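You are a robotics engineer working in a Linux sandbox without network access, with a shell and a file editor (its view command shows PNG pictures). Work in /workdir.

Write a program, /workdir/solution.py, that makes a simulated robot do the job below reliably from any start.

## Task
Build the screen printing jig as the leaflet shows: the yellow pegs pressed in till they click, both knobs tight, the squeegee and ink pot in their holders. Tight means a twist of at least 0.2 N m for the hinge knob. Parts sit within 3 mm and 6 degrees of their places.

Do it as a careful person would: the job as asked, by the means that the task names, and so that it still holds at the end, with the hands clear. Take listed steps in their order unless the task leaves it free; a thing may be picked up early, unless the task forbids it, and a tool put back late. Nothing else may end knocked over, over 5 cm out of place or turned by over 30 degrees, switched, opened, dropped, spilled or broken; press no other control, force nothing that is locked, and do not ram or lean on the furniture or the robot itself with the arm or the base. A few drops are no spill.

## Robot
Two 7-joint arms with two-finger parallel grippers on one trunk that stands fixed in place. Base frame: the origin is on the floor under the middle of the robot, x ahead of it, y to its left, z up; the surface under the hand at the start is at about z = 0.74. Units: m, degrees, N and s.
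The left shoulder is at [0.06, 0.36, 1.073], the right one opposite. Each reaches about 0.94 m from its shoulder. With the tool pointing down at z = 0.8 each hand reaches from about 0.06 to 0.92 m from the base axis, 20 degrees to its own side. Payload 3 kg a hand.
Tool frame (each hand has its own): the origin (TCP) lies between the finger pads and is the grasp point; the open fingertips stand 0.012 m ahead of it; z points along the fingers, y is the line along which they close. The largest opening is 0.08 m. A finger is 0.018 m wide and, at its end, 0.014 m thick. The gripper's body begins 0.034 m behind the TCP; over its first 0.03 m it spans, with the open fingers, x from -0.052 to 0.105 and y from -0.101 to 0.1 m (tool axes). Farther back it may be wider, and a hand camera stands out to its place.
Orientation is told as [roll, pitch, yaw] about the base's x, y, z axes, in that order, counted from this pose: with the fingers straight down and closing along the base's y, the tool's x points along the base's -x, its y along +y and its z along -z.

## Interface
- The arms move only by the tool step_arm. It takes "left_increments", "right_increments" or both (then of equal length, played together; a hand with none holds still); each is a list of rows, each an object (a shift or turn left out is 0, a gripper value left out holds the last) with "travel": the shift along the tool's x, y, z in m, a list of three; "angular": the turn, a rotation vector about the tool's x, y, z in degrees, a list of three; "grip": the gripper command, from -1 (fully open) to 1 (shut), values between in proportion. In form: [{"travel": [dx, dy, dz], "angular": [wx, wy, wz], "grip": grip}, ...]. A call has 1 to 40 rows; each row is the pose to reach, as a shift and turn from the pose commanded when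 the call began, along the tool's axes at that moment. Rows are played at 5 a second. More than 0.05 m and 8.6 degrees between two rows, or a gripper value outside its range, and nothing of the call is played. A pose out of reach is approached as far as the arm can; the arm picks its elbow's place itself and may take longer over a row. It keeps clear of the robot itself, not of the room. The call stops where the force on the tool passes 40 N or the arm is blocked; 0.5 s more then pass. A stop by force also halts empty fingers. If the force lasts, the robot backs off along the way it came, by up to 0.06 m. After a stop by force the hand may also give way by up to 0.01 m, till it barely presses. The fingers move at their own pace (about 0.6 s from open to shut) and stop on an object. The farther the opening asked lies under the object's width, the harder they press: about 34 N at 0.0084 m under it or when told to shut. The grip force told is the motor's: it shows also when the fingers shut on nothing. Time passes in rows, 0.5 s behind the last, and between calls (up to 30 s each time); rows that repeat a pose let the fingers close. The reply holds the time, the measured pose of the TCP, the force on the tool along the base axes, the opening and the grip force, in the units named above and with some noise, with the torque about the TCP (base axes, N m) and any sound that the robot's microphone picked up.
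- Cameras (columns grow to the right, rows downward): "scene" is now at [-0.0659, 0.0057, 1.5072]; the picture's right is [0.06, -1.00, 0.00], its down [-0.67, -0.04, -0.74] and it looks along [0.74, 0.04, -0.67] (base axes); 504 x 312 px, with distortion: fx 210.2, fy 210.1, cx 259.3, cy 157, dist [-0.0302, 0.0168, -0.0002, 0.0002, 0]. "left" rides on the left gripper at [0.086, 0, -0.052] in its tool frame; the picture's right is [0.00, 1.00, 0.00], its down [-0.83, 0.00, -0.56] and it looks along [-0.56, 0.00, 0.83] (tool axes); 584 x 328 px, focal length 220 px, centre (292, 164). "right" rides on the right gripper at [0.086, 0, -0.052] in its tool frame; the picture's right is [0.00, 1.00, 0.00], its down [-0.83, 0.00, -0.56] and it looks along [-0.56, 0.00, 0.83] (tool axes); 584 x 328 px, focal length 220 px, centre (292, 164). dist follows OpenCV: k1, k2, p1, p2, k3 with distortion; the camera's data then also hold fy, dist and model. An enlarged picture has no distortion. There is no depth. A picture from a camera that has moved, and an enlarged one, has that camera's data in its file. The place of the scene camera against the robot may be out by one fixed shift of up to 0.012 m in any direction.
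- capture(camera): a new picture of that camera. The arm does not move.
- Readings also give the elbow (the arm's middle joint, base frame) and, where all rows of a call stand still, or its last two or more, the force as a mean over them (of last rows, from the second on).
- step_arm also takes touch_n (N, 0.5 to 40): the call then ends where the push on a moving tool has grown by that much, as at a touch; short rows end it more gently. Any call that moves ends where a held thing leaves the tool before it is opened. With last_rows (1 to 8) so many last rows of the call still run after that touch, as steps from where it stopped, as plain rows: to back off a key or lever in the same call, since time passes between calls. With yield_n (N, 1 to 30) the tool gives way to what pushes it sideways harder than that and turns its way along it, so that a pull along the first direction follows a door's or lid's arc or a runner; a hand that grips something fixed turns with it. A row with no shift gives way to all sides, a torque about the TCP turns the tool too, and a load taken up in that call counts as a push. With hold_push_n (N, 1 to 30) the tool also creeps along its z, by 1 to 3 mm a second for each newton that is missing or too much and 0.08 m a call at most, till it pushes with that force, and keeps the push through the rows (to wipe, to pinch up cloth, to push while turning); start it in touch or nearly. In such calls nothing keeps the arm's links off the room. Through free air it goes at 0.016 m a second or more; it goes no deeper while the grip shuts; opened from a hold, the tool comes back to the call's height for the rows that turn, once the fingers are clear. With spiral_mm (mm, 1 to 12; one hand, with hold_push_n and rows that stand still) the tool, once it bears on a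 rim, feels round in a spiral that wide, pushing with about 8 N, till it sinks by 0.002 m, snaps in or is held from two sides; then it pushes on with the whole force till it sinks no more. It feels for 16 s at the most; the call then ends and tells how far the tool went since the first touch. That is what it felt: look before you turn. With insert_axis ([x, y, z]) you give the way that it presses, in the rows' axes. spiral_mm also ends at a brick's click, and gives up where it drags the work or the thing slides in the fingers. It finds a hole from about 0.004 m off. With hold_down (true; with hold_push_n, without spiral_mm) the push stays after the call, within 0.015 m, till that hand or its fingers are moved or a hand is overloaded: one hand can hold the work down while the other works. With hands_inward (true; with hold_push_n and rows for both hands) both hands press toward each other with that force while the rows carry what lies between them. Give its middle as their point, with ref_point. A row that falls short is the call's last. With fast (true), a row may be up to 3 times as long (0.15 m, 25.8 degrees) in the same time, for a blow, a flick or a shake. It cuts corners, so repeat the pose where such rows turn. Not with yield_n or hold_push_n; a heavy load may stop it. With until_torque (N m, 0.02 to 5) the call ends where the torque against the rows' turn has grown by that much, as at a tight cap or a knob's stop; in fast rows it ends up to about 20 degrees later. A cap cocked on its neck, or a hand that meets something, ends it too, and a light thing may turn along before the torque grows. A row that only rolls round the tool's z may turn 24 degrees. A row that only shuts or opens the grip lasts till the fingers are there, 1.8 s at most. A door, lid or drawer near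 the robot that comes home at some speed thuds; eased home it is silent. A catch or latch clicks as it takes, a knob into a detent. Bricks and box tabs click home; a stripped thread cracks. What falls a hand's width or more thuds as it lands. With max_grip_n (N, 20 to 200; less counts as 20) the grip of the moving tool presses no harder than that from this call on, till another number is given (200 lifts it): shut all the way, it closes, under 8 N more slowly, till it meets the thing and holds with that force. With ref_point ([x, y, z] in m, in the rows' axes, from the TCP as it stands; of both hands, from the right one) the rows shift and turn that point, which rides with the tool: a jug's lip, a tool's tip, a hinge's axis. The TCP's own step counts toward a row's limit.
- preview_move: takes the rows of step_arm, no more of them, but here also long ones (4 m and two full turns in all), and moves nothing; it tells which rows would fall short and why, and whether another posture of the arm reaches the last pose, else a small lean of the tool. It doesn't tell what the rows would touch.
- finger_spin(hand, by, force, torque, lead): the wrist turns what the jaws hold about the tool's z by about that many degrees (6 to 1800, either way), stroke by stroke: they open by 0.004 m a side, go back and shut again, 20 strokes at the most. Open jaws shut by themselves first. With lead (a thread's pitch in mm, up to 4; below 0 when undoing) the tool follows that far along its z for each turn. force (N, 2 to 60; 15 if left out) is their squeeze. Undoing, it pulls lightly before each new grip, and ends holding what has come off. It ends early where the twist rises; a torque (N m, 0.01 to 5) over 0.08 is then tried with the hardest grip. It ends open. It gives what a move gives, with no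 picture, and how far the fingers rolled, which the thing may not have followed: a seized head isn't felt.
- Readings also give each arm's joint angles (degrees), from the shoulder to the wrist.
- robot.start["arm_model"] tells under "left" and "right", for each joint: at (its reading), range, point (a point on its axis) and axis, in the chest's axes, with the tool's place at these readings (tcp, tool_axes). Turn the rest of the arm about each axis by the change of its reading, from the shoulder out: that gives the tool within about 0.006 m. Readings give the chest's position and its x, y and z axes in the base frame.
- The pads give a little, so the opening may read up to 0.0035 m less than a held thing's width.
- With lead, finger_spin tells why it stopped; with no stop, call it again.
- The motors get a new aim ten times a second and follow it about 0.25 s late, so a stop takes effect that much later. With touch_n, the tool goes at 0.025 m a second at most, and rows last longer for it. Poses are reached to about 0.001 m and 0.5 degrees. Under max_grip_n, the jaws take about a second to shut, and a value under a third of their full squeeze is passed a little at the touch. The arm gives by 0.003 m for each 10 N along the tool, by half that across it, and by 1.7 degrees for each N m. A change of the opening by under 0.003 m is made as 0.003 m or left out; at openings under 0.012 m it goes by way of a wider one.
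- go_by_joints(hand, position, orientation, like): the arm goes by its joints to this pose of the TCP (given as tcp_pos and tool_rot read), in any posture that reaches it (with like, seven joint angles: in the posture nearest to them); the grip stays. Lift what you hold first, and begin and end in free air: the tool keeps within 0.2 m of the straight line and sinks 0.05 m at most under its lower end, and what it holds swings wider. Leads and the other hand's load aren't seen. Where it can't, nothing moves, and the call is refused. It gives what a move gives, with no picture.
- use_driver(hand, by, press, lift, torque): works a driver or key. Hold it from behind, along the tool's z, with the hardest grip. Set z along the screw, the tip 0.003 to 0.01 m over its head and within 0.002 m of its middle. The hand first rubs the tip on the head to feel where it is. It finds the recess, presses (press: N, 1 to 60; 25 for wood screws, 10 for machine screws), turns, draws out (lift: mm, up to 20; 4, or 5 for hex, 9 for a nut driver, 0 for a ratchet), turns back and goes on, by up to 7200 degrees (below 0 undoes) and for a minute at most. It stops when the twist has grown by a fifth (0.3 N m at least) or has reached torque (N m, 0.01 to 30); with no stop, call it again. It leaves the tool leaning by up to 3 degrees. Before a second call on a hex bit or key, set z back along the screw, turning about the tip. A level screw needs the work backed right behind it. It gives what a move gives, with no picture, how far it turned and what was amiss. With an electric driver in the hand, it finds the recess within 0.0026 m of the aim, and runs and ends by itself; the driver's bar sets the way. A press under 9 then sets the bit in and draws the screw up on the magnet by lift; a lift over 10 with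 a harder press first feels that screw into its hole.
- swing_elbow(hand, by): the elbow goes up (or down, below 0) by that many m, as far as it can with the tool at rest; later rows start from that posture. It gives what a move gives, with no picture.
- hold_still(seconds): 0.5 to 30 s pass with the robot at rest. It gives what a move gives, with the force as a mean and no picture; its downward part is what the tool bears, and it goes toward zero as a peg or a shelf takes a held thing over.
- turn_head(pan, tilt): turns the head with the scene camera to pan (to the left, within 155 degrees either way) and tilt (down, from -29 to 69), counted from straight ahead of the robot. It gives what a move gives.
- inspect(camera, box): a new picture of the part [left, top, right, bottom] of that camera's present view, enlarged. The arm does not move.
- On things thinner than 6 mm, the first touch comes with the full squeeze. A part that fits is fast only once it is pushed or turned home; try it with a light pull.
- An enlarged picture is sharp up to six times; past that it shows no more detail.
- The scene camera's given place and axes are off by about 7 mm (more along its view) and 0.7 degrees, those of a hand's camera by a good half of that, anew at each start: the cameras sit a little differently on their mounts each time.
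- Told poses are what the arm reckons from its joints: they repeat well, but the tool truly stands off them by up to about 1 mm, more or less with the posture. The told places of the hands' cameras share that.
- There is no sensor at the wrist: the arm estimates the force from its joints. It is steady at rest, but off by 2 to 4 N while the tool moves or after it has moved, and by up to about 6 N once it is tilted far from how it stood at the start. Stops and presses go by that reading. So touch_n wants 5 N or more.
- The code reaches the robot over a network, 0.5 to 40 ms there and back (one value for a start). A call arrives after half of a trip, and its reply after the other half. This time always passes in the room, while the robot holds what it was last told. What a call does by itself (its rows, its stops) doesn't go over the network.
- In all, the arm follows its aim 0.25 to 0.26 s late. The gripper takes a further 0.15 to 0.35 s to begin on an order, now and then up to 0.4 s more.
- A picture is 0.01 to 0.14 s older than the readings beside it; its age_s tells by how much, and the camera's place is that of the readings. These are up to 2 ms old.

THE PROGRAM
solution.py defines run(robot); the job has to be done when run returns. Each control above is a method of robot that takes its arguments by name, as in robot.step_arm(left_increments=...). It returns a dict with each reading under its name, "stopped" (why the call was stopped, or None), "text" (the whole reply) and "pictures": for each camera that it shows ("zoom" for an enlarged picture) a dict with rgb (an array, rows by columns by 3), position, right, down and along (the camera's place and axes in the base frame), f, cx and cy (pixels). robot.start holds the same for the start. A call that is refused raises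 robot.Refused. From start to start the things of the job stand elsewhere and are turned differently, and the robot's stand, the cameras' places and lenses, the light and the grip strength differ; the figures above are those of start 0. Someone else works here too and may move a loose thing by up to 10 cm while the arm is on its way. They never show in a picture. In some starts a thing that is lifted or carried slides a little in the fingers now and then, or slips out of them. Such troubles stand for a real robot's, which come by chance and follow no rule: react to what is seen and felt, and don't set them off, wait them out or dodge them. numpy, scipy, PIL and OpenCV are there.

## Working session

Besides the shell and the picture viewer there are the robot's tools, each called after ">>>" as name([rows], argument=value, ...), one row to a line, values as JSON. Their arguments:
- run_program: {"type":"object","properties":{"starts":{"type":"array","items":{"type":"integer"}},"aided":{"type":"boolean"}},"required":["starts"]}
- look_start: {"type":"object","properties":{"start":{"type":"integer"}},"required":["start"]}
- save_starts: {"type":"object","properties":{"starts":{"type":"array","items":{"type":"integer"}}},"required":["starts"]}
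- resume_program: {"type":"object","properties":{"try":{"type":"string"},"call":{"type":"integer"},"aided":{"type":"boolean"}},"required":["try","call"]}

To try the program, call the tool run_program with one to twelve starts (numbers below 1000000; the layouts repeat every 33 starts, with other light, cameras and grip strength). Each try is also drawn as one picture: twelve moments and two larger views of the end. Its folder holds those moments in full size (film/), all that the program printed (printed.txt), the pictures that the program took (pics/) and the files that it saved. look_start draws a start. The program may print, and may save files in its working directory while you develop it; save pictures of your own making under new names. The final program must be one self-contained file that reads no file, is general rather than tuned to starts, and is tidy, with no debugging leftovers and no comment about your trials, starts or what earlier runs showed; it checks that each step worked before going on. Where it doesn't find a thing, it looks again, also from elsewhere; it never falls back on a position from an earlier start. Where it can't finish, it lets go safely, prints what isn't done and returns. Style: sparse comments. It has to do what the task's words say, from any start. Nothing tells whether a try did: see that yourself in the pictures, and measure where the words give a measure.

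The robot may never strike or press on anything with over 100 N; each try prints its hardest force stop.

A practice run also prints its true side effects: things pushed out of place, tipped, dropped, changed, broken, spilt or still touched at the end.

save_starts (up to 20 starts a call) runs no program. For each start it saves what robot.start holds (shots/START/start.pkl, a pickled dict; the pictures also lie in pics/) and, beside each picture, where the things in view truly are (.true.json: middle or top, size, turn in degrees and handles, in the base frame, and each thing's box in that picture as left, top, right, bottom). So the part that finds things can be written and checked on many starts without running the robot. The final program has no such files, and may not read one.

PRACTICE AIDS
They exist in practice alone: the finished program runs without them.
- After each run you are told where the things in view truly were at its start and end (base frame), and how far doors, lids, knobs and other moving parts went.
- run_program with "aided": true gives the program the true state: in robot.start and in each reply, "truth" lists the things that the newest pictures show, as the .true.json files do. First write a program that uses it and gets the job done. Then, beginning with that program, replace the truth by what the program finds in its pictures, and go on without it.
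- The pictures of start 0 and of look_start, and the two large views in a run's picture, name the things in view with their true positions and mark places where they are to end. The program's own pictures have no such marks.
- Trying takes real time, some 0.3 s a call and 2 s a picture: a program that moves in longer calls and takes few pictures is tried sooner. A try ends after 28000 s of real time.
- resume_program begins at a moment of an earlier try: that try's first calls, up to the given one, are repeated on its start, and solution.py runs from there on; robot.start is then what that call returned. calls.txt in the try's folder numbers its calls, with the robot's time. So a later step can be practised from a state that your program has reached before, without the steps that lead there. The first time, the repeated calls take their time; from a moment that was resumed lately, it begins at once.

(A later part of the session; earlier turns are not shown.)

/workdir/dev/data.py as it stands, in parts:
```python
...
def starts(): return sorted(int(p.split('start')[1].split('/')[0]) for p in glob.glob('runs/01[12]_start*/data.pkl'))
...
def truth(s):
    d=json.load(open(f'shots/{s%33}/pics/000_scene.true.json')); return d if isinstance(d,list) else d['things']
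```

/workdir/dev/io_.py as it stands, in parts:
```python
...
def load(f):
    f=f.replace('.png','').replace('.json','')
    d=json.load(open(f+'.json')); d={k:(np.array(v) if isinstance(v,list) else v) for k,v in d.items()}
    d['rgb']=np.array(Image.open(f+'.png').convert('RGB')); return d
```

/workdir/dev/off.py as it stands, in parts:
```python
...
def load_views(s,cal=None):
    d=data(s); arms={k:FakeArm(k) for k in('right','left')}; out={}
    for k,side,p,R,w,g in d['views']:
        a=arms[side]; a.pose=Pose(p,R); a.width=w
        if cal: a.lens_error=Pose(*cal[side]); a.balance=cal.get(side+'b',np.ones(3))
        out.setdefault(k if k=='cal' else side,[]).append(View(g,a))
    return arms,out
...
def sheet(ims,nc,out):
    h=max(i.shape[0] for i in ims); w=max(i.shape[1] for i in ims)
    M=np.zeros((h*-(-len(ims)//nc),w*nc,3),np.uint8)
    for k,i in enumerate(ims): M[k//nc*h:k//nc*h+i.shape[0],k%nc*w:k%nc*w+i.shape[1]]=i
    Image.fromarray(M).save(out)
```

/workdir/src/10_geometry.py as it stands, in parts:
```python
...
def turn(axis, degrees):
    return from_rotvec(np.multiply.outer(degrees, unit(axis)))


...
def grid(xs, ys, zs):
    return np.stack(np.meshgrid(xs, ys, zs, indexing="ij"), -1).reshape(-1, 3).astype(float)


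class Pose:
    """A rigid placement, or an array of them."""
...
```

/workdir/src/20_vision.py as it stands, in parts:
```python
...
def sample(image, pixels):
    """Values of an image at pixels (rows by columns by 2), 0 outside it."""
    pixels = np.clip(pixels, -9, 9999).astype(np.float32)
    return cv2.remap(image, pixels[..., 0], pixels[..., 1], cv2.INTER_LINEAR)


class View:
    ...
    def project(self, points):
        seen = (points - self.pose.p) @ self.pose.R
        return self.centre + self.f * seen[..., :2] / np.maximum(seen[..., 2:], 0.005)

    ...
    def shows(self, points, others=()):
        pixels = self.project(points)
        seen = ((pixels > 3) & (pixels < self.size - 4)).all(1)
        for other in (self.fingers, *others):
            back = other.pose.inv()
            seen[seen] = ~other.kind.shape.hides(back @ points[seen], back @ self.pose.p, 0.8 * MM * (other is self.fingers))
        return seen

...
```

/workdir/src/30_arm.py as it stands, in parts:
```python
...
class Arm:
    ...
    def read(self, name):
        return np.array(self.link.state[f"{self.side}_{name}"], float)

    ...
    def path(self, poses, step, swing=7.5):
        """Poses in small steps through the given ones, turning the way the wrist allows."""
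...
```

```bash
cd /workdir; cat src/20_vision.py
```

```text
# ---------------------------------------------------------------- pictures

def camera_pose(picture):
    axes = np.c_[picture["right"], picture["down"], picture["along"]]
    return Pose(picture["position"], Rotation.from_matrix(axes).as_matrix())


def stitch(tiles):
    """One picture, with its focal length and centre, from a grid of parts that were each exposed on their own."""
    first = tiles[0][0]
    f, centre = first["f"], np.array([first["cx"], first["cy"]])
    h, w = first["rgb"].shape[:2]
    whole = np.zeros((h * len(tiles), w * len(tiles), 3), np.float32)
    for j, row in enumerate(tiles):
        for i, tile in enumerate(row):
            k = tile["f"] / f
            shift = [tile["cx"], tile["cy"]] + k * ([i * w, j * h] - centre)
            part = cv2.warpAffine(np.float32(tile["rgb"]), np.c_[k * np.eye(2), shift], (w, h),
                                  flags=cv2.WARP_INVERSE_MAP | cv2.INTER_LINEAR, borderMode=cv2.BORDER_REPLICATE)
            rows, columns = slice(j * h, j * h + h), slice(i * w, i * w + w)
            seams = [(whole[rows, i * w - 1], part[:, 0])] * (i > 0) + [(whole[j * h - 1, columns], part[0])] * (j > 0)
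            gain = np.median(np.vstack([(a + 1) / (b + 1) for a, b in seams]), axis=0) if seams else 1
            whole[rows, columns] = part * gain
    return whole, f, centre


def fingers_shape(width):
    shape = Shape()
    for side in (-1, 1):
        for inner, outer, zs in ((0, 14.5, (-5.5, 12)), (5, 20, (-14, -5.5)), (10, 26, (-35, -14))):
            shape.box((-9, 9), side * (width / MM / 2 + np.array([inner, outer])), zs, weight=0)
    return shape


def ramp(x, zero, one):
    return np.clip((x - zero) / (one - zero), 0, 1)


def sample(image, pixels):
    """Values of an image at pixels (rows by columns by 2), 0 outside it."""
    pixels = np.clip(pixels, -9, 9999).astype(np.float32)
    return cv2.remap(image, pixels[..., 0], pixels[..., 1], cv2.INTER_LINEAR)


class View:
    """A picture of a hand camera."""

    def __init__(self, tiles, arm):
        rgb, self.f, self.centre = stitch(tiles)
        self.rgb = np.uint8(np.clip(rgb * (125 / np.median(rgb[::4, ::4].mean(2))) ** 0.5, 0, 255))
        self.size = np.array(rgb.shape[1::-1])
        self.arm, self.told = arm, camera_pose(tiles[0][0])
        self.fingers = Thing(Kind("fingers", fingers_shape(arm.width)), arm.pose)
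        self.lab = cv2.GaussianBlur(cv2.cvtColor(self.rgb / np.float32(255), cv2.COLOR_RGB2Lab), (0, 0), 0.8)
        self.cache = {}

    @property
    def pose(self):
        return self.told @ self.arm.lens_error

    def project(self, points):
        seen = (points - self.pose.p) @ self.pose.R
        return self.centre + self.f * seen[..., :2] / np.maximum(seen[..., 2:], 0.005)

    def ground(self, pixels, z):
        """The points at height z that the pixels show."""
        rays = np.c_[(pixels - self.centre) / self.f, np.ones(len(pixels))] @ self.pose.R.T
        return self.pose.p + rays * (z - self.pose.p[2]) / np.minimum(rays[:, 2:], -0.01)

    def scale(self, point):
        """Pixels to the metre at a point."""
        return self.f / max((point - self.pose.p) @ self.pose.R[:, 2], 0.03)

    def shows(self, points, others=()):
        pixels = self.project(points)
        seen = ((pixels > 3) & (pixels < self.size - 4)).all(1)
        for other in (self.fingers, *others):
            back = other.pose.inv()
            seen[seen] = ~other.kind.shape.hides(back @ points[seen], back @ self.pose.p, 0.8 * MM * (other is self.fingers))
        return seen

    def directions(self, blur):
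        """Edge direction (as a doubled angle) and strength, spread over about `blur` pixels, and the map's stride."""
        level = int(np.clip(round(np.log2(max(blur, 1))), 0, 5))
        if level not in self.cache:
            stride = 2 ** max(level - 1, 0)
            if level == 0:
                gx, gy = (cv2.Sobel(self.lab, -1, *order, scale=1 / 8) for order in ((1, 0), (0, 1)))
                xx, yy, xy = (gx * gx).sum(2), (gy * gy).sum(2), (gx * gy).sum(2)
                field = np.dstack([xx - yy, 2 * xy]) / (xx + yy + 3)[..., None]
            else:
                field = cv2.GaussianBlur(self.directions(1)[0], (0, 0), 0.8 * 2 ** level)[::stride, ::stride]
                field = field * np.float32(max(1, 0.45 * 2 ** level))
                field /= np.maximum(norm(field), 1)[..., None]
            self.cache[level] = np.ascontiguousarray(field), stride
        return self.cache[level]

    def colour(self, colour):
        """How well each pixel fits a colour, 0 to 255."""
        if ("colour", colour) not in self.cache:
            if "hsv" not in self.cache:
                rgb = cv2.GaussianBlur(self.rgb, (0, 0), 1) * np.float32(self.arm.balance / 255)
                self.cache["hsv"] = np.float16(cv2.cvtColor(rgb, cv2.COLOR_RGB2HSV))
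            hue, saturation, value = np.float32(self.cache["hsv"]).transpose(2, 0, 1)
            middle, spread, saturations, values = COLOURS[colour]
            fit = ramp(np.abs(wrap(hue - middle)), 1.5 * spread, spread)
            for level, (low, high) in ((saturation, saturations), (value, values)):
                fit *= ramp(level, low - 0.08, low) * ramp(level, high + 0.08, high)
            self.cache["colour", colour] = np.uint8(255 * fit)
        return self.cache["colour", colour]


COLOURS = {  # hue, its spread, range of saturation, range of value
    YELLOW: (50, 9, (0.62, 1), (0.3, 2)),
    RED: (357, 10, (0.55, 1), (0.25, 2)),
    ORANGE: (24, 8, (0.62, 1), (0.35, 2)),
    BRASS: (46, 9, (0.6, 1), (0.15, 2)),
    STEEL: (0, 180, (0, 0.2), (0.22, 2)),
    BLACK: (0, 180, (0, 0.4), (0, 0.3)),
    WHITE: (0, 180, (0, 0.18), (0.66, 2)),
    BLUE: (222, 16, (0.5, 1), (0.15, 2)),
    GREEN: (130, 22, (0.45, 1), (0.12, 2)),
    PURPLE: (268, 16, (0.35, 1), (0.2, 2)),
    TEAL: (184, 12, (0.5, 1), (0.2, 2)),
    WOOD: (33, 5, (0.33, 0.68), (0.3, 2)),
}


class Sighting:
    """The edge points and coloured spots of a thing that one view shows."""

    def __init__(self, view, kind, pose, others=(), most=None, whole=False):
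        self.view = view
        eye = pose.inv() @ view.pose.p
        points, tangents, weights = kind.shape.outline(eye, most)
        spots, colours = kind.shape.patches(eye, pose.R[2])
        seen = np.ones(len(points) + len(spots), bool) if whole else view.shows(pose @ np.vstack([points, spots]), others)
        edge, spot = seen[:len(points)], seen[len(points):]
        self.points, self.tangents, self.weights = points[edge], tangents[edge], weights[edge]
        self.spots, self.colours = spots[spot], colours[spot]
        self.share = self.weights.sum() / max(weights.sum(), 1e-9)

    def trace(self, pose):
        """The edge points' pixels and their unit normals."""
        pixels = self.view.project(pose @ self.points)
        along = unit(self.view.project(pose @ (self.points + 1e-4 * self.tangents)) - pixels)
        return pixels, along[..., ::-1] * (-1, 1)

    def edge_score(self, pixels, normals, blur):
        field, stride = self.view.directions(blur)
        found = sample(field, pixels / stride)
        x, y = normals[..., 0], normals[..., 1]
        return (found[..., 0] * (x * x - y * y) + found[..., 1] * 2 * x * y) @ self.weights / self.weights.sum()

    def colour_score(self, pixels):
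        shares = [sample(self.view.colour(colour), pixels[:, self.colours == colour]).mean(1) / 255
                  for colour in set(self.colours)]
        return np.mean(shares, axis=0) if shares else np.full(len(pixels), 0.5)

    def match(self, pose, reach):
        """The picture's edges within reach (pixels) of the outline: pixels, normals and weights."""
        pixels, normals = self.trace(pose)
        steps = np.arange(-np.ceil(reach) - 2, np.ceil(reach) + 3)
        line = pixels[:, None] + steps[:, None] * normals[:, None]
        along = normals[:, None, ::-1] * (-1.5, 1.5)
        profile = sum(sample(self.view.lab, np.clip(line + k * along, 0, self.view.size - 1)) for k in (-1, 0, 1)) / 3
        slope = norm(profile[:, 2:] - profile[:, :-2])
        before, here, after, steps = slope[:, :-2], slope[:, 1:-1], slope[:, 2:], steps[2:-2]
        merit = np.sqrt(here) * (here >= np.maximum(before, after)) * np.exp(-(steps / reach) ** 2)
        best = np.arange(len(merit)), merit.argmax(1)
        bend = np.minimum(before[best] - 2 * here[best] + after[best], -1e-6)
        offset = steps[best[1]] + np.clip((before[best] - after[best]) / (2 * bend), -0.5, 0.5)
        return pixels + offset[:, None] * normals, normals, self.weights * ramp(here[best], 1.5, 6) * (merit[best] > 0)


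def sightings(views, kind, pose, others, most=None):
    middle = pose @ kind.middle
    near = [other for other in others if norm(other.middle - middle) < other.kind.radius + kind.radius + 0.03]
    seen = [Sighting(view, kind, pose, near, most) for view in views]
    return [s for s in seen if len(s.points) >= 8 and s.share > 0.15]


def jiggle(views, kind, pose, spread, tolerance, others=(), rounds=5):
    """Random search for the pose that suits the views best. The spread is a 6 by 6 matrix (m, degrees)."""
    random = np.random.default_rng(0)
    seen = sightings(views, kind, pose, others, 150)
    if not seen:
        return pose
    middle, mean, root = pose @ kind.middle, np.zeros(6), spread
    inverse = np.linalg.pinv(spread)
    for _ in range(rounds):
        steps = np.vstack([mean, mean + random.standard_normal((200, 6)) @ root])
        poses = pose.turned(from_rotvec(steps[:, 3:]), middle).moved(steps[:, :3])
        score = -0.002 * ((steps @ inverse) ** 2).sum(1)
        for s in seen:
            edges = s.edge_score(*s.trace(poses), tolerance * s.view.scale(middle))
            score += (edges + 0.5 * s.colour_score(s.view.project(poses @ s.spots))) * s.share / len(seen)
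        order = np.argsort(-score)
        elite = steps[order[:16]]
        root = np.linalg.cholesky(np.cov(elite.T) + 0.15 * root.T @ root + 1e-14 * np.eye(6)).T
        mean = elite[:8].mean(0)
    return poses[order[0]]


def spread_of(shift, tilt, spin, axes=np.eye(3)):
    """A spread of shifts (mm) and turns (degrees) along the given axes."""
    spread = np.zeros((6, 6))
    spread[:3, :3] = (axes * np.multiply(shift, MM)).T
    spread[3:, 3:] = (axes * [*np.broadcast_to(tilt, 2), spin]).T
    return spread


def adjust(kind, pose, matches, expected, spread, softness, arms=()):
    """Least squares fit of the pose, and of the given arms' camera errors, to matched edges."""
    middle = pose @ kind.middle
    count = 6 + 6 * len(arms) + 3 * len(matches)
    prior, offset = np.zeros((count, count)), np.zeros(count)
    prior[:6, :6] = np.linalg.inv(spread.T @ spread)
    offset[:6] = np.r_[middle - expected @ kind.middle, rotvec(pose.R @ expected.R.T)]
    for i, arm in enumerate(arms):
        own = slice(6 + 6 * i, 12 + 6 * i)
        prior[own, own] = np.diag(np.repeat([4 * MM, 0.5], 3) ** -2.0)
        offset[own] = np.r_[arm.lens_error.p, rotvec(arm.lens_error.R)]
    blocks = []
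    for i, (sighting, (pixels, normals, weights)) in enumerate(matches):
        view, points = sighting.view, pose @ sighting.points
        seen = view.pose.inv() @ points
        slope = np.c_[normals, -(normals * seen[:, :2]).sum(1) / seen[:, 2]] * view.f / seen[:, 2:]
        world = slope @ view.pose.R.T
        J = np.zeros((len(points), count))
        J[:, :6] = np.c_[world, np.radians(np.cross(points - middle, world))]
        if view.arm in arms:
            J[:, 6 + 6 * arms.index(view.arm):][:, :6] = -np.c_[slope, np.radians(np.cross(seen, slope))]
        # Each view may be out a little, most of all in its distance.
        own = slice(count - 3 * i - 3, count - 3 * i)
        ray = middle - view.pose.p
        J[:, own] = world
        prior[own, own] = np.linalg.inv((0.5 * MM) ** 2 * np.eye(3) + np.outer(ray, ray) * (0.2 * MM / kind.radius) ** 2)
        soft = max(softness * view.scale(middle), 0.6)
        blocks.append((J, ((view.project(points) - pixels) * normals).sum(1), weights / soft ** 2, np.full(len(J), soft)))
    J, error, weights, soft = (np.concatenate(column) for column in zip(*blocks))
    step = np.zeros(count)
    for k in range(8):
        w = weights / (1 + ((error + J @ step) / soft / (1 + 3 * (k == 0))) ** 2)
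        step = -np.linalg.solve(J.T @ (J * w[:, None]) + prior, J.T @ (w * error) + prior @ offset)
    for i, arm in enumerate(arms):
        arm.lens_error = arm.lens_error @ Pose(step[6 + 6 * i:9 + 6 * i], from_rotvec(step[9 + 6 * i:12 + 6 * i]))
    return pose.turned(from_rotvec(step[3:6]), middle).moved(step[:3])


def refine(views, kind, pose, spread, others=(), expected=None, reaches=(2.5, 1.5, 1.0)):
    """The pose whose outline lies on the views' edges, and how well it does (0 to 1)."""
    expected = pose if expected is None else expected
    for reach in np.multiply(reaches, MM):
        matches = [(s, s.match(pose, max(reach * s.view.scale(pose @ kind.middle), 1.5)))
                   for s in sightings(views, kind, pose, others)]
        if not matches:
            return pose, 0.0
        pose = adjust(kind, pose, matches, expected, spread, 0.3 * reach)
    return pose, quality(views, kind, pose, others)


def quality(views, kind, pose, others=()):
    scores, shares = [], []
    for s in sightings(views, kind, pose, others):
        slack = max(0.6 * MM * s.view.scale(pose @ kind.middle), 1.0)
        pixels, normals, weights = s.match(pose, 2.5 * slack)
        error = ((pixels - s.trace(pose)[0]) * normals).sum(1) / slack
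        shifts = grid(*[np.linspace(-1.2, 1.2, 5)] * 2, 0)[:, :2]
        near = (weights / (1 + (error - shifts @ normals.T) ** 4)).sum(1).max()
        colours = s.colour_score(s.view.project(pose @ s.spots)[None])[0]
        scores.append(near / s.weights.sum() * (0.4 + 0.6 * colours))
        shares.append(s.share)
    return np.dot(scores, shares) / max(sum(shares), 0.3)


def guesses(view, kind, level, allowed):
    """Likely poses of a kind that lies at about the given height, the best first."""
    stride = max(int(kind.tolerance * view.scale(view.ground(view.size[None] / 2, level)[0])), 1)
    gate = np.max([view.colour(colour)[::stride, ::stride] for colour in kind.colours], axis=0)
    pixels = np.argwhere(cv2.blur(gate, (5, 5)) > 90)[:, ::-1] * stride
    if kind.radius < 0.05:
        field, coarse = view.directions(1)
        busy = cv2.blur(norm(field[::2, ::2]), (6 * stride, 6 * stride))
        pixels = pixels[busy[pixels[:, 1] // 2, pixels[:, 0] // 2] > 0.05]
    spots = view.ground(pixels, level)
    pixels, spots = pixels[allowed(spots)], spots[allowed(spots)]
    cells = np.floor(spots[:, :2] / max(0.08, 2 * kind.radius)) @ (1000, 1)
    found = []
    for cell in np.unique(cells):
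        here = pixels[cells == cell][:8000]
        for lie in kind.lies if len(here) > 5 else ():
            period = kind.period if abs(lie[2, 2]) > 0.5 else 360 if kind.period == 0 or kind is SQUEEGEE else 180
            yaws = np.arange(0, max(period, 1), 15 if kind.radius < 0.03 else 7.5 if kind.radius < 0.1 else 5)
            height = level - ((kind.corners - kind.middle) @ lie[2]).min()
            centre = view.ground(here.mean(0)[None], height)[0]
            shifts = (here - here.mean(0))[:, None]
            scores, turns = np.zeros((len(yaws), len(here))), turn(Z, yaws) @ lie
            for score, R in zip(scores, turns):
                pose = Pose(centre - R @ kind.middle, R)
                s = Sighting(view, kind, pose, most=120, whole=True)
                if len(s.points):
                    outline, normals = s.trace(pose)
                    colours = s.colour_score(view.project(pose @ s.spots) + shifts)
                    score[:] = s.edge_score(outline + shifts, normals, stride) * (0.3 + 0.7 * colours)
            for _ in range(5):
                j, i = np.unravel_index(scores.argmax(), scores.shape)
                if scores[j, i] > 0.1:
                    middle = view.ground(here[i:i + 1], height)[0]
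                    found.append((scores[j, i], Pose(middle - turns[j] @ kind.middle, turns[j])))
                scores[np.ix_(np.abs(wrap(yaws - yaws[j], max(period, 1))) < 50, norm(here - here[i]) < 8 * stride)] = 0
    return [pose for _, pose in sorted(found, key=lambda f: -f[0])]


def settle(views, first, kind, pose, others):
    """Turns a guess from the first view into a fitted pose and its quality."""
    tolerance = kind.tolerance
    ray = unit(pose @ kind.middle - first.pose.p)
    spread = spread_of(tolerance / MM, 8 if kind.radius < 0.08 else 2, 5)
    spread[2, :3] = 7 * MM * ray
    pose = jiggle(views, kind, pose, spread, 1.5 * tolerance, others)
    pose = jiggle(views, kind, pose, spread * 0.4, 0.6 * tolerance, others)
    return refine(views, kind, pose, spread_of(5, 10, 10), others)


def find(views, kind, count, level, allowed, others):
    """Up to count things of a kind that the views show, apart from the others."""
    def apart(pose, things):
        return not any(thing.kind.shape.holds(thing.pose.inv() @ (pose @ kind.core), 0).mean() > 0.25 for thing in things)

    def best():
        chosen = []
        for score, pose in sorted(tried, key=lambda t: -t[0]):
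            if score > kind.pass_mark and len(chosen) < count and apart(pose, others + chosen):
                chosen.append(Thing(kind, pose, score))
        return chosen

    tried = []
    for view in views:
        budget = 5 + 2 * count
        for guess in guesses(view, kind, level, allowed):
            sure = [thing for thing in best() if thing.score > 0.75]
            if len(sure) == count or not budget:
                break
            if apart(guess, others + sure):
                budget -= 1
                pose, score = settle(views, view, kind, guess, others)
                if -0.02 < (pose @ kind.corners)[:, 2].min() - level < 0.03:
                    tried.append((score, pose))
        if sum(thing.score > 0.75 for thing in best()) == count:
            break
    return best()


def calibrate(views, pose):
    """Finds the base, and from it how each hand camera really sits on its mount."""
    arms = list({view.arm.side: view.arm for view in views}.values())
    matches = []
    for view in views:
        own = jiggle([view], BASE, pose, spread_of(5, 0.5, 1.5), 4 * MM)
        own = jiggle([view], BASE, own, spread_of(2, 0.5, 0.5), 1.5 * MM)
        own, score = refine([view], BASE, own, spread_of(5, 1, 2))
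        if score > 0.4:
            matches += [(s, s.match(own, 2)) for s in sightings([view], BASE, own, ())]
    if any(sum(s.view.arm is arm for s, _ in matches) < 3 for arm in arms):
        raise Setback("the base is not seen well enough")
    level = flat(*pose.p, heading(pose.R[:, 0]))
    for softness in (5, 2, 0.5, 0.3):
        pose = adjust(BASE, pose, matches, level, spread_of(20, 0.05, 5), softness * MM, arms)
    return pose
```

```bash
cd /workdir; cat src/30_arm.py dev/t4.py dev/harness.py dev/off.py dev/data.py dev/o_cal.py
```

```text
# ---------------------------------------------------------------- arms

DOWN = np.diag([-1.0, 1.0, -1.0])
LENS = np.array([0.086, 0, -0.052])
GAZE = unit([-0.43, 0, 0.9])  # middle of the part of a hand camera's view that the fingers leave free
WIDE_OPEN = 0.08
ARM_LENGTH = 0.712


class Setback(Exception):
    """A step did not work out."""


def tool_axes(yaw, lean=(0, 0)):
    """Fingers down, leant by a level rotation vector, then turned by yaw (degrees)."""
    return turn(Z, yaw) @ Rotation.from_rotvec([*lean, 0], degrees=True).as_matrix() @ DOWN


def tool_yaw(R):
    return np.degrees(np.arctan2(-R[..., 1, 0] - R[..., 0, 1], R[..., 1, 1] - R[..., 0, 0]))


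class Link:
    """The robot and its latest readings."""

    def __init__(self, robot):
        self.robot, self.state = robot, dict(robot.start)

    def call(self, name, **arguments):
        reply = getattr(self.robot, name)(**arguments)
        self.state.update(reply)
        return reply


class Arm:
    def __init__(self, link, side):
        self.link, self.side = link, side
        self.sign = 1 if side == "left" else -1
        self.shoulder = np.array(link.state["chest position"]) + [0.06, 0.36 * self.sign, 0]
        self.lens_error = Pose()
        self.aim = self.pose

    def read(self, name):
        return np.array(self.link.state[f"{self.side}_{name}"], float)

    @property
    def pose(self):
        R = Rotation.from_euler("xyz", self.read("tool_rot"), degrees=True).as_matrix()
        return Pose(self.read("tcp_pos"), R @ DOWN)

    @property
    def width(self):
        return float(self.read("grip_width"))

    def stretch(self, pose):
        """Distance from the shoulder to the wrist."""
        z = pose.R[..., 2]
        d = pose.p - 0.207 * z - self.shoulder
        along = (d * z).sum(-1)
        across = np.sqrt(np.maximum((d * d).sum(-1) - along ** 2, 0))
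        return np.hypot(along, across - 0.088)

    def bearing(self, p):
        d = p - self.shoulder
        return np.degrees(np.arctan2(d[..., 1], d[..., 0]))

    def twist(self, pose):
        """How far the last joint is from the middle of its range."""
        return wrap(tool_yaw(pose.R) - self.bearing(pose.p) + 45 * self.sign)

    def within_reach(self, pose, length=ARM_LENGTH):
        inward = unit((self.shoulder - pose.p) * [1, 1, 0])
        for _ in range(4):
            pose = pose.moved(inward * max(self.stretch(pose) - length, 0))
        return pose

    def path(self, poses, step, swing=7.5):
        """Poses in small steps through the given ones, turning the way the wrist allows."""
        def coordinates(pose):
            yaw = tool_yaw(pose.R)
            lean = rotvec(turn(Z, -yaw) @ pose.R @ DOWN)[:2]
            return np.r_[pose.p, self.twist(pose) + self.bearing(pose.p) - 45 * self.sign, lean]

        out = []
        for a, b in zip(poses, poses[1:]):
            length = max(self.stretch(a), self.stretch(b), ARM_LENGTH)
            start = coordinates(a)
            d = coordinates(b) - start
            n = int(np.ceil(max(np.linalg.norm(d[:3]) / step, np.linalg.norm(d[3:]) / swing, 1e-3)))
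            for c in start + np.outer(np.arange(1, n + 1) / n, d):
                out.append(self.within_reach(Pose(c[:3], tool_axes(c[3], c[4:])), length))
        return out

    def rows(self, poses):
        rows, last = [], np.zeros(3)
        for pose in poses:
            change = self.aim.inv() @ pose
            v = rotvec(change.R)
            last = min((v, v - 360 * unit(v)), key=lambda w: np.linalg.norm(w - last))
            rows.append({"travel": change.p.tolist(), "angular": last.tolist()})
        return rows

    def follow(self, poses, opening=None, **options):
        """Plays the poses as rows. Returns whether the tool got through unhindered."""
        while poses:
            turns = [np.linalg.norm(rotvec(self.aim.R.T @ pose.R)) for pose in poses[:40]]
            count = next((i for i, t in enumerate(turns) if t > 165), len(turns))
            part, poses = poses[:count], poses[count:]
            rows = self.rows(part)
            if opening is not None:
                rows[0]["grip"] = 1 - 2 * opening / WIDE_OPEN
            reply = self.link.call("step_arm", **{self.side + "_increments": rows}, **options)
            if reply["stopped"] or "out of reach" in reply["text"]:
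                self.aim = self.pose
                return False
            self.aim = self.pose if "hold_push_n" in options else part[-1]
        return True

    def move(self, *targets, step=0.04, **options):
        poses = self.path([self.aim, *targets], step)
        return self.follow(poses + poses[-1:], **options)

    def set_jaws(self, opening, **options):
        return self.link.call("step_arm", **{self.side + "_increments": [{"grip": 1 - 2 * opening / WIDE_OPEN}]}, **options)

    def vantage(self, point, distance, side_on, slant):
        """A tool pose that shows the point from a side, at a slant from the vertical (degrees)."""
        R = tool_axes(self.bearing(point) - self.sign * side_on, (0, angle(GAZE, Z) - slant))
        return self.within_reach(Pose(point - R @ (LENS + distance * GAZE), R), ARM_LENGTH - 0.01)

    def picture(self, points, tiles=1):
        """An enlarged picture that frames the points, pieced together from tiles by tiles parts."""
        wide = self.link.state["wide"][self.side]
        seen = (self.pose @ wide["mount"] @ self.lens_error).inv() @ points
        pixels = wide["centre"] + wide["f"] * seen[:, :2] / np.maximum(seen[:, 2:], 0.01)
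        low, high = np.clip([pixels.min(0), pixels.max(0)], 0, wide["size"])
        size = wide["size"] * np.clip(((high - low) / wide["size"]).max(), tiles / 5, 1)
        corner = np.clip((low + high - size) / 2, 0, wide["size"] - size)
        grid = [[corner + size * (i, j) / tiles for i in range(tiles)] for j in range(tiles)]
        return [[self.link.call("inspect", camera=self.side, box=[*c, *(c + size / tiles)])["pictures"]["zoom"]
                 for c in row] for row in grid]

import pickle
def run(robot):
    L=Link(robot); arms=[Arm(L,'right'),Arm(L,'left')]
    def campose(p): return Pose(p['position'],Rotation.from_matrix(np.c_[p['right'],p['down'],p['along']]).as_matrix())
    L.state['wide']={}
    for a in arms:
        p=robot.start['pictures'][a.side]
        L.state['wide'][a.side]=dict(mount=a.pose.inv()@campose(p),f=p['f'],centre=np.array([p['cx'],p['cy']]),size=np.array(p['rgb'].shape[1::-1]))
    def park(a): return a.move(Pose([0.42,0.5*a.sign,1.02],DOWN))
    for a in arms: park(a)
    p=robot.capture(camera='scene')['pictures']['scene']; data={'scene':p,'views':[]}
    hsv=cv2.cvtColor(p['rgb'],cv2.COLOR_RGB2HSV)
    v,u=np.nonzero((abs(hsv[...,0].astype(int)-92)<12)&(hsv[...,1]>110)&(hsv[...,2]>50))
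    c=campose(p); r=np.c_[(u-p['cx'])/p['f'],(v-p['cy'])/p['f'],0*u+1]@c.R.T
    P=c.p+r*((0.755-c.p[2])/r[:,2:]); P=P[(P[:,0]<1.0)&(P[:,0]>0.4)&(abs(P[:,1])<0.5)]
    B=np.median(P,0); LOG(B)
    ring=np.array([[np.cos(t),np.sin(t),0] for t in np.arange(12)*np.pi/6])
    for a in arms:
        for side_on,slant in ((-70,28),(0,48),(70,18),(165,2)):
            a.move(a.vantage(B,0.27,side_on,slant)); data['views'].append(('cal',a.side,a.pose.p,a.pose.R,a.width,a.picture(B+0.19*ring)))
        T=B+[0.02,0.3*a.sign,-0.005]
        for side_on,slant in ((170,12),(55,20),(-60,22)):
            a.move(a.vantage(T,0.39,side_on,slant)); data['views'].append(('tray',a.side,a.pose.p,a.pose.R,a.width,a.picture(T+0.22*ring,2)))
        park(a)
    pickle.dump(data,open('data.pkl','wb'))


# ---- dev harness
import time as _time, re as _re, traceback as _tb
np.set_printoptions(precision=2,suppress=True,linewidth=200)
_log=open('log.txt','w')
def LOG(*x): print(*x,file=_log,flush=True)
def _short(t):
    for a,b in (('the force on the tool changed by as much as was asked','TOUCH'),("; the commanded pose now lies on the row's line, as far along as the tool got",'~line'),('; the commanded pose is now the measured one','~meas'),(' (right hand)',''),(' (left hand)',''),('tool went since the first touch','went'),('it sank and bears again, or is held from two sides','SANK')): t=t.replace(a,b)
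    return t
class Spy:
    def __init__(s,robot): s._r=robot; s.start=robot.start; s.Refused=robot.Refused; s.n=0; s.truth=robot.start.get('truth')
    def __getattr__(s,name):
        f=getattr(s._r,name)
        def g(**a):
            t0=_time.time()
            try: r=f(**a)
            except s.Refused as e:
                LOG('  REFUSED',name,e); raise
            s.n+=1; dt=_time.time()-t0
            if r.get('truth'): s.truth=r['truth']
            if name=='preview_move':
                LOG(f'  [{s.n}] preview',r['text'][:150].replace('\n',' ')); return r
            if name in('inspect','capture'):
                LOG(f'  [{s.n}] {name} {a.get("camera")} ({dt:.1f})'); return r
            sides=[k[:-11] for k in a if k.endswith('_increments')] or [a.get('hand','right')]
            opt={k:v for k,v in a.items() if not k.endswith('_increments')}
            extra=[l for l in r['text'].split('\n') if not _re.match(r'(time_s|left_|right_|chest|head|left joints|right joints)',l)]
            for side in sides:
                rows=a.get(side+'_increments',[])
                LOG(f'  [{s.n}] t{r["time_s"]:.0f}({dt:.1f}) {side[0]} {name[:6]}{len(rows)}',opt or '',np.array(r[side+'_tcp_pos'])*1000,np.array(r[side+'_tool_rot']),'F',np.array(r[side+'_ft_force']),'T',np.array(r[side+'_torque']),'w%.1f'%(r[side+'_grip_width']*1000),'g%.0f'%r[side+'_finger_force'],_short(' | '.join(extra)))
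            return r
        return g
_run=run
def run(robot):
    t=_time.time()
    try: _run(Spy(robot))
    except Exception:
        LOG(_tb.format_exc()); print(_tb.format_exc()[-700:])
    LOG('real time',_time.time()-t)
import sys,time,pickle; sys.path.insert(0,'dev')
from data import *
from PIL import Image
for f in sorted(glob.glob('src/[12]*.py')): exec(compile(open(f).read(),f,'exec'))
np.set_printoptions(precision=2,suppress=True,linewidth=200)
cv2.setNumThreads(1)
class FakeArm:
    def __init__(s,side): s.side=side; s.lens_error=Pose(); s.balance=np.ones(3); s.sign=1 if side=='left' else -1
def load_views(s,cal=None):
    d=data(s); arms={k:FakeArm(k) for k in('right','left')}; out={}
    for k,side,p,R,w,g in d['views']:
        a=arms[side]; a.pose=Pose(p,R); a.width=w
        if cal: a.lens_error=Pose(*cal[side]); a.balance=cal.get(side+'b',np.ones(3))
        out.setdefault(k if k=='cal' else side,[]).append(View(g,a))
    return arms,out
def draw(v,things,s=1.0,crop=None):
    im=cv2.resize(v.rgb,None,fx=s,fy=s,interpolation=cv2.INTER_CUBIC)
    for t in things:
        S=Sighting(v,t.kind,t.pose)
        for q in v.project(t.pose@S.points): cv2.circle(im,(int((q[0]+.5)*s*16-8),int((q[1]+.5)*s*16-8)),12,(255,0,255),-1,cv2.LINE_AA,4)
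    return im
def sheet(ims,nc,out):
    h=max(i.shape[0] for i in ims); w=max(i.shape[1] for i in ims)
    M=np.zeros((h*-(-len(ims)//nc),w*nc,3),np.uint8)
    for k,i in enumerate(ims): M[k//nc*h:k//nc*h+i.shape[0],k%nc*w:k%nc*w+i.shape[1]]=i
    Image.fromarray(M).save(out)
import pickle,glob,json,numpy as np
def starts(): return sorted(int(p.split('start')[1].split('/')[0]) for p in glob.glob('runs/01[12]_start*/data.pkl'))
def data(s): return pickle.load(open(glob.glob(f'runs/01[12]_start{s}/data.pkl')[0],'rb'))
def truth(s):
    d=json.load(open(f'shots/{s%33}/pics/000_scene.true.json')); return d if isinstance(d,list) else d['things']
exec(open('dev/off.py').read())
cals={}
for s in starts():
    arms,V=load_views(s); t0=time.time(); vs=V['cal']
    b=find(vs[2:3],BASE,1,0.743,lambda p:(p[:,0]<0.95)&(p[:,0]>0.5),[])[0]; t1=time.time(); pose,q=b.pose,b.score
    pose=calibrate(vs,pose); t=[t for t in truth(s) if 'base' in t['name']][0]
    print(s,'%.2f'%q,(pose.p-[*t['centre'][:2],0.755])*1000,'%.2f'%wrap(heading(pose.R[:,0])-t['yaw']-90),'q',np.array([quality([v],BASE,pose) for v in vs]),arms['right'].lens_error.p*1000,'%.1f %.1f'%(t1-t0,time.time()-t1))
    cals[s]={k:(a.lens_error.p,a.lens_error.R) for k,a in arms.items()}; cals[s]['base']=(pose.p,pose.R)
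pickle.dump(cals,open('dev/cals.pkl','wb'))
```

```bash
cd /workdir; python3 -c "
import sys; sys.path.insert(0,'dev')
from data import *
for t in truth(0): print(t)
"; ls pics | head -50; ls runs
```

```text
{'name': 'printing jig base', 'centre': [0.732, 0.05, 0.771], 'size': [0.23, 0.24, 0.063], 'yaw': -90.0, 'tilt': 0, 'foot_top_z': [0.74, 0.803], 'box': [232, 138, 279, 178]}
{'name': 'screen bumper', 'centre': [0.697, -0.305, 0.761], 'size': [0.016, 0.016, 0.026], 'yaw': 44.0, 'tilt': 0, 'foot_top_z': [0.748, 0.774]}
{'name': 'tag platen', 'centre': [0.837, -0.389, 0.755], 'size': [0.056, 0.114, 0.014], 'yaw': -44.0, 'tilt': 0, 'foot_top_z': [0.748, 0.762], 'box': [326, 140, 349, 156]}
{'name': 'hinge shim', 'centre': [0.667, 0.469, 0.758], 'size': [0.022, 0.066, 0.008], 'yaw': 94.0, 'tilt': 11, 'foot_top_z': [0.748, 0.769], 'box': [169, 158, 178, 167]}
{'name': 'hinge block', 'centre': [0.632, 0.407, 0.759], 'size': [0.022, 0.066, 0.022], 'yaw': -89.0, 'tilt': 0, 'foot_top_z': [0.748, 0.77], 'box': [179, 161, 188, 174]}
{'name': 'keeper plate', 'centre': [0.633, 0.354, 0.759], 'size': [0.022, 0.066, 0.006], 'yaw': -89.0, 'tilt': 0, 'foot_top_z': [0.756, 0.762], 'box': [191, 163, 198, 174]}
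{'name': 'hinge shim', 'centre': [0.627, -0.356, 0.752], 'size': [0.022, 0.066, 0.008], 'yaw': 115.0, 'tilt': 0, 'foot_top_z': [0.748, 0.756], 'box': [333, 171, 346, 183]}
{'name': 'hinge block', 'centre': [0.629, -0.251, 0.759], 'size': [0.022, 0.066, 0.022], 'yaw': -94.0, 'tilt': 0, 'foot_top_z': [0.748, 0.77], 'box': [315, 168, 321, 181]}
{'name': 'keeper plate', 'centre': [0.633, -0.198, 0.759], 'size': [0.022, 0.066, 0.006], 'yaw': -94.0, 'tilt': 0, 'foot_top_z': [0.756, 0.762], 'box': [304, 168, 310, 179]}
{'name': 'tag screen', 'centre': [0.873, 0.39, 0.756], 'size': [0.19, 0.197, 0.016], 'yaw': -173.0, 'tilt': 0, 'foot_top_z': [0.748, 0.764], 'box': [180, 127, 218, 149]}
{'name': 'tag squeegee', 'centre': [0.858, -0.257, 0.757], 'size': [0.072, 0.018, 0.055], 'yaw': 60.0, 'tilt': 90, 'foot_top_z': [0.748, 0.766], 'box': [305, 139, 321, 150]}
{'name': 'sealed ink pot', 'centre': [0.635, 0.235, 0.77], 'size': [0.033, 0.033, 0.044], 'yaw': -89.0, 'tilt': 0, 'foot_top_z': [0.748, 0.792], 'box': [214, 162, 222, 173]}
{'name': 'register peg', 'centre': [0.731, -0.144, 0.763], 'size': [0.014, 0.014, 0.024], 'yaw': -94.0, 'tilt': 0, 'foot_top_z': [0.751, 0.775]}
{'name': 'register peg', 'centre': [0.691, -0.2, 0.755], 'size': [0.014, 0.014, 0.024], 'yaw': -155.0, 'tilt': 90, 'foot_top_z': [0.747, 0.763]}
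{'name': 'register peg', 'centre': [0.767, -0.225, 0.755], 'size': [0.014, 0.014, 0.024], 'yaw': 49.0, 'tilt': 90, 'foot_top_z': [0.747, 0.763]}
{'name': 'hinge knob', 'centre': [0.634, 0.295, 0.757], 'size': [0.027, 0.027, 0.019], 'yaw': -89.0, 'tilt': 0, 'foot_top_z': [0.748, 0.767], 'box': [203, 165, 209, 171]}
002_start0
003_start0
004_start0
005_start0
006_start0
007_start0
008_start0
009_start0
010_start0
011_start2
011_start5
012_start0
012_start1
012_start10
012_start11
012_start12
012_start13
012_start3
012_start4
012_start6
012_start7
012_start8
012_start9
```

View /workdir/start0/pics/000_scene.png

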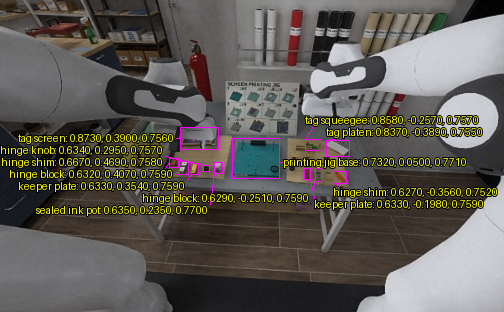

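```bash
cd /workdir; cat > dev/o_show.py <<'EOF'
exec(open('dev/off.py').read())
cals=pickle.load(open('dev/cals.pkl','rb'))
s=int(sys.argv[1]); arms,V=load_views(s,cals[s])
print([v.rgb.shape for v in V['right']],[v.f for v in V['right']])
sheet([cv2.resize(v.rgb,None,fx=0.62,fy=0.62,interpolation=cv2.INTER_AREA) for k in range(3) for v in (V['left'][k],V['right'][k])],2,'pics/a.png')
EOF
python3 dev/o_show.py 4
```

```text
[(656, 1168, 3), (656, 1168, 3), (656, 1168, 3)] [620.9, 646.6, 653.1]
```

View /workdir/pics/a.png

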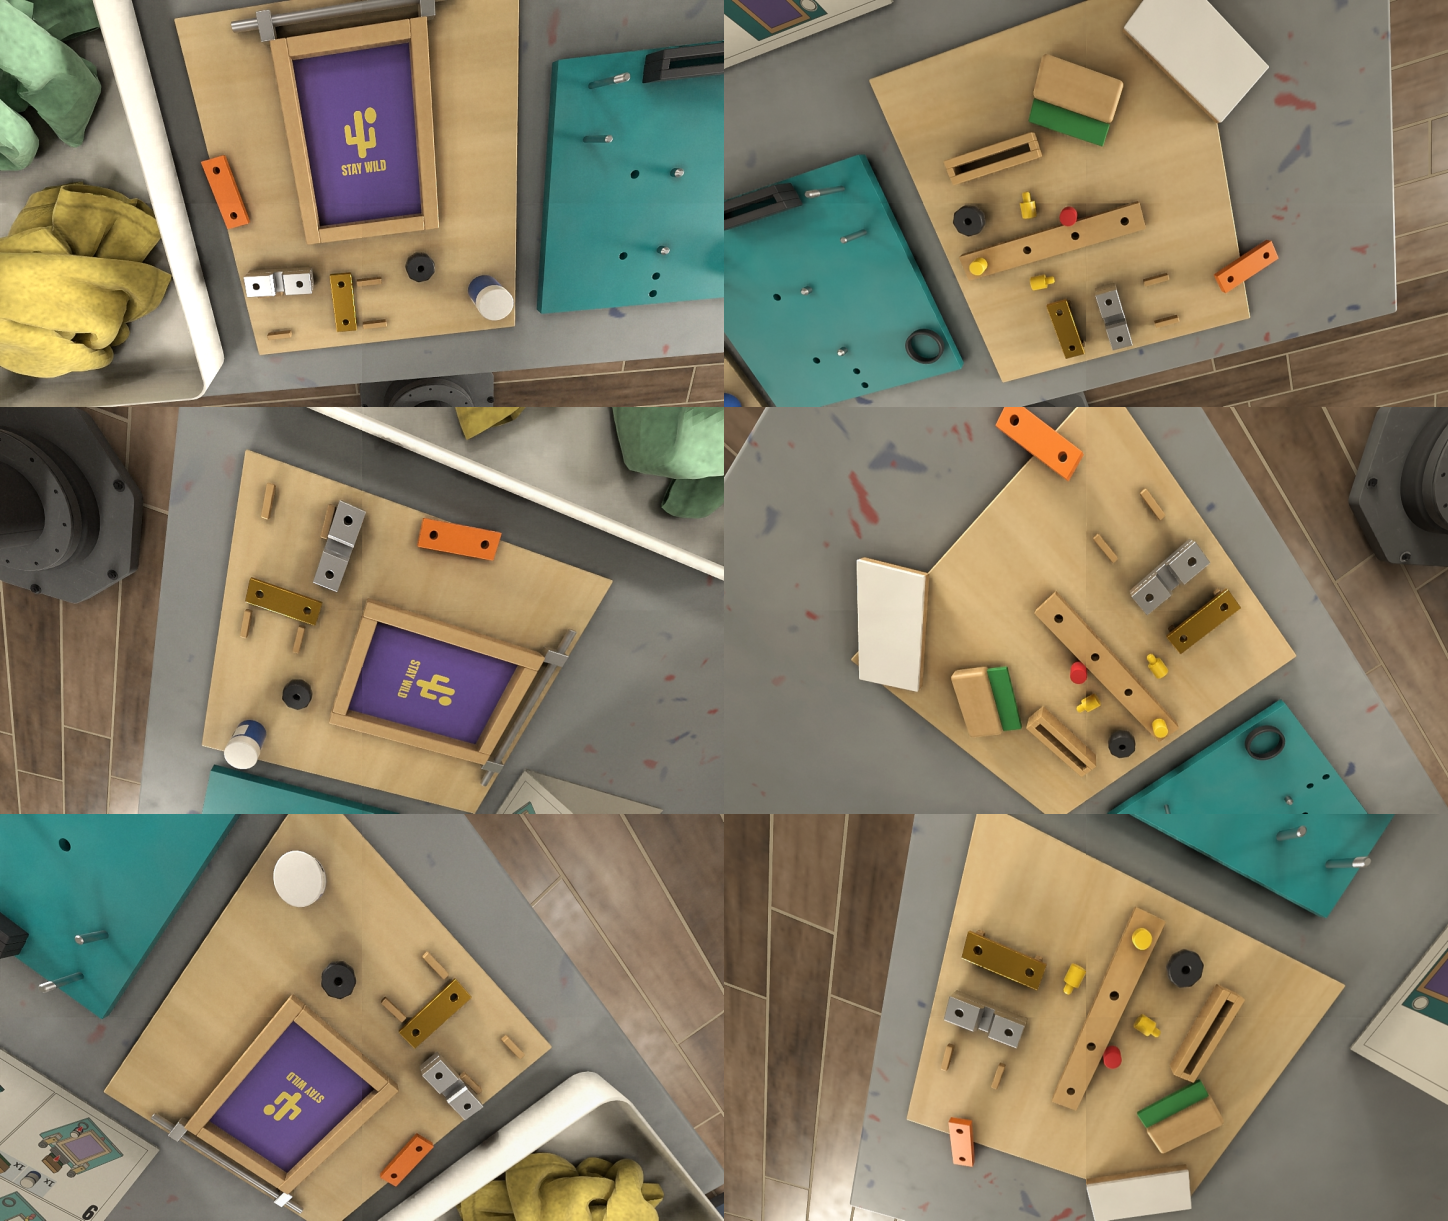

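```bash
cd /workdir; cat > dev/o_col.py <<'EOF'
exec(open('dev/off.py').read())
cals=pickle.load(open('dev/cals.pkl','rb'))
out={}
for s in starts():
    arms,V=load_views(s,cals[s]); base=Pose(*cals[s]['base'])
    line=f'{s:2d}'
    for side,a in arms.items():
        px=np.vstack([v.rgb[::3,::3].reshape(-1,3) for v in V['cal'] if v.arm is a]).astype(float)
        sat=1-px.min(1)/np.maximum(px.max(1),1)
        g=px[(sat<0.3)&(px.max(1)>60)&(px.max(1)<220)]
        r=np.median(g/g.mean(1,keepdims=True),0); a.balance=1/r; cals[s][side+'b']=a.balance
        T=base.p+[0.01,0.295*a.sign,-0.007]+grid(np.linspace(-.14,.14,20),np.linspace(-.12,.12,20),0)
        w=np.median(np.vstack([sample(v.rgb,v.project(T)[None])[0] for v in V[side]]),0)
        line+=f' | {r} wood {cv2.cvtColor(np.float32(w*a.balance/255)[None,None],cv2.COLOR_RGB2HSV)[0,0]} raw {cv2.cvtColor(np.float32(w/255)[None,None],cv2.COLOR_RGB2HSV)[0,0]}'
    print(line)
    for t in truth(s):
        c=np.array(t['centre']); n=t['name']
        if 'base' in n: continue
        top=np.r_[c[:2],t['foot_top_z'][1]]
        d=turn(Z,t['yaw'])@Y
        pts={'screen bumper':[c],'register peg':[c],'hinge shim':[top+0.01*d,top-0.01*d],'keeper plate':[top+0.01*d,top-0.01*d],'hinge block':[top+0.013*d,top-0.013*d],'tag platen':[top],'hinge knob':[top+0.008*d,top-0.008*d],'sealed ink pot':[top]}.get(n)
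        if pts is None or (t['tilt']>5 and n not in('register peg','screen bumper')): continue
        side='left' if c[1]>base.p[1] else 'right'
        for v in V[side]:
            P=np.array(pts)
            if v.shows(P).all():
                rgb=cv2.GaussianBlur(v.rgb,(0,0),1)
                for q in sample(rgb,v.project(P)[None])[0]:
                    out.setdefault(n,[]).append(cv2.cvtColor(np.float32(q*v.arm.balance/255)[None,None],cv2.COLOR_RGB2HSV)[0,0])
pickle.dump(cals,open('dev/cals.pkl','wb'))
for n,a in out.items():
    a=np.array(a); a[:,0]=np.where(a[:,0]>300,a[:,0]-360,a[:,0]); print(n,len(a)); print(np.percentile(a,[0,2,10,50,90,98,100],axis=0).T)
EOF
python3 dev/o_col.py
```

```text
 0 | [0.99 1.01 1.01] wood [32.96  0.39  0.77] raw [35.17  0.38  0.76] | [0.96 1.01 1.03] wood [32.79  0.35  0.71] raw [36.23  0.3   0.69]
 1 | [0.99 1.01 1.  ] wood [32.75  0.38  0.72] raw [34.41  0.37  0.71] | [0.97 1.02 1.01] wood [33.72  0.36  0.66] raw [38.89  0.33  0.64]
 2 | [0.98 1.   1.03] wood [33.91  0.36  0.76] raw [34.43  0.32  0.74] | [0.96 1.   1.04] wood [27.42  0.32  0.73] raw [28.09  0.26  0.71]
 3 | [0.97 1.   1.03] wood [34.14  0.36  0.69] raw [36.67  0.32  0.67] | [0.97 1.01 1.03] wood [31.23  0.3   0.73] raw [34.67  0.25  0.7 ]
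 4 | [1.05 1.02 0.93] wood [35.13  0.4   0.66] raw [36.14  0.47  0.69] | [1.03 1.02 0.95] wood [32.98  0.34  0.67] raw [34.29  0.4   0.69]
 5 | [0.96 0.99 1.05] wood [34.56  0.37  0.72] raw [35.36  0.32  0.69] | [0.98 1.   1.03] wood [28.84  0.29  0.74] raw [28.    0.25  0.72]
 6 | [1.   1.01 0.99] wood [34.1   0.4   0.79] raw [35.42  0.41  0.79] | [1.   1.01 0.99] wood [31.55  0.35  0.65] raw [33.    0.36  0.65]
 7 | [0.99 1.01 1.  ] wood [34.91  0.4   0.72] raw [36.67  0.39  0.72] | [0.96 1.03 1.01] wood [29.18  0.33  0.69] raw [36.73  0.29  0.66]
 8 | [0.98 1.   1.02] wood [35.02  0.37  0.76] raw [36.64  0.35  0.74] | [0.95 1.   1.05] wood [23.38  0.26  0.67] raw [22.76  0.18  0.64]
 9 | [1.01 1.01 0.99] wood [34.24  0.38  0.72] raw [34.93  0.39  0.73] | [0.93 1.02 1.05] wood [27.41  0.28  0.69] raw [35.62  0.19  0.65]
10 | [1.02 1.01 0.97] wood [34.93  0.38  0.75] raw [36.46  0.41  0.76] | [1.02 1.01 0.97] wood [29.08  0.31  0.72] raw [31.63  0.34  0.74]
11 | [0.99 1.01 1.  ] wood [33.45  0.38  0.76] raw [35.49  0.37  0.75] | [0.98 1.01 1.01] wood [32.11  0.35  0.66] raw [35.09  0.32  0.64]
12 | [0.96 1.01 1.04] wood [34.58  0.38  0.74] raw [38.    0.33  0.71] | [0.98 1.01 1.01] wood [29.42  0.32  0.71] raw [33.53  0.29  0.69]
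13 | [0.92 1.01 1.07] wood [33.29  0.38  0.75] raw [40.8   0.28  0.7 ] | [0.96 1.01 1.03] wood [31.91  0.34  0.68] raw [37.5   0.29  0.65]
screen bumper 42
[[-1.78 -1.5  -1.08 -0.23  0.03  0.39  0.6 ]
 [ 0.71  0.72  0.73  0.74  0.76  0.77  0.78]
 [ 0.57  0.58  0.65  0.72  0.79  0.82  0.84]]
tag platen 36
[[  1.22   5.69  13.01  22.81  30.57 109.47 252.74]
 [  0.02   0.02   0.03   0.04   0.06   0.06   0.06]
 [  0.79   0.79   0.82   0.87   0.92   0.95   0.97]]
hinge block 160
[[-57.7  -47.18 -23.47  14.74 267.69 294.88 299.91]
 [  0.01   0.01   0.02   0.03   0.06   0.07   0.09]
 [  0.43   0.48   0.52   0.59   0.85   0.95   1.04]]
keeper plate 156
[[38.16 38.74 39.09 40.   41.41 41.9  43.45]
 [ 0.68  0.71  0.73  0.77  0.79  0.81  0.81]
 [ 0.35  0.38  0.42  0.49  0.67  0.81  0.88]]
hinge shim 138
[[18.27 20.09 21.39 23.76 25.1  26.75 27.35]
 [ 0.56  0.59  0.67  0.77  0.82  0.83  0.84]
 [ 0.75  0.76  0.78  0.85  0.91  0.92  0.93]]
sealed ink pot 41
[[-49.58 -17.71  12.51  29.54 203.23 246.92 258.36]
 [  0.     0.01   0.01   0.05   0.07   0.07   0.08]
 [  0.81   0.81   0.83   0.93   1.01   1.04   1.04]]
register peg 126
[[43.84 45.11 45.8  47.57 51.12 54.02 58.75]
 [ 0.58  0.65  0.69  0.76  0.81  0.84  0.86]
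 [ 0.6   0.7   0.76  0.87  0.94  0.98  0.98]]
hinge knob 84
[[-59.21 -51.83 -37.23 247.68 284.09 295.71 298.51]
 [  0.     0.01   0.02   0.03   0.05   0.06   0.07]
 [  0.18   0.19   0.2    0.22   0.24   0.27   0.28]]
```

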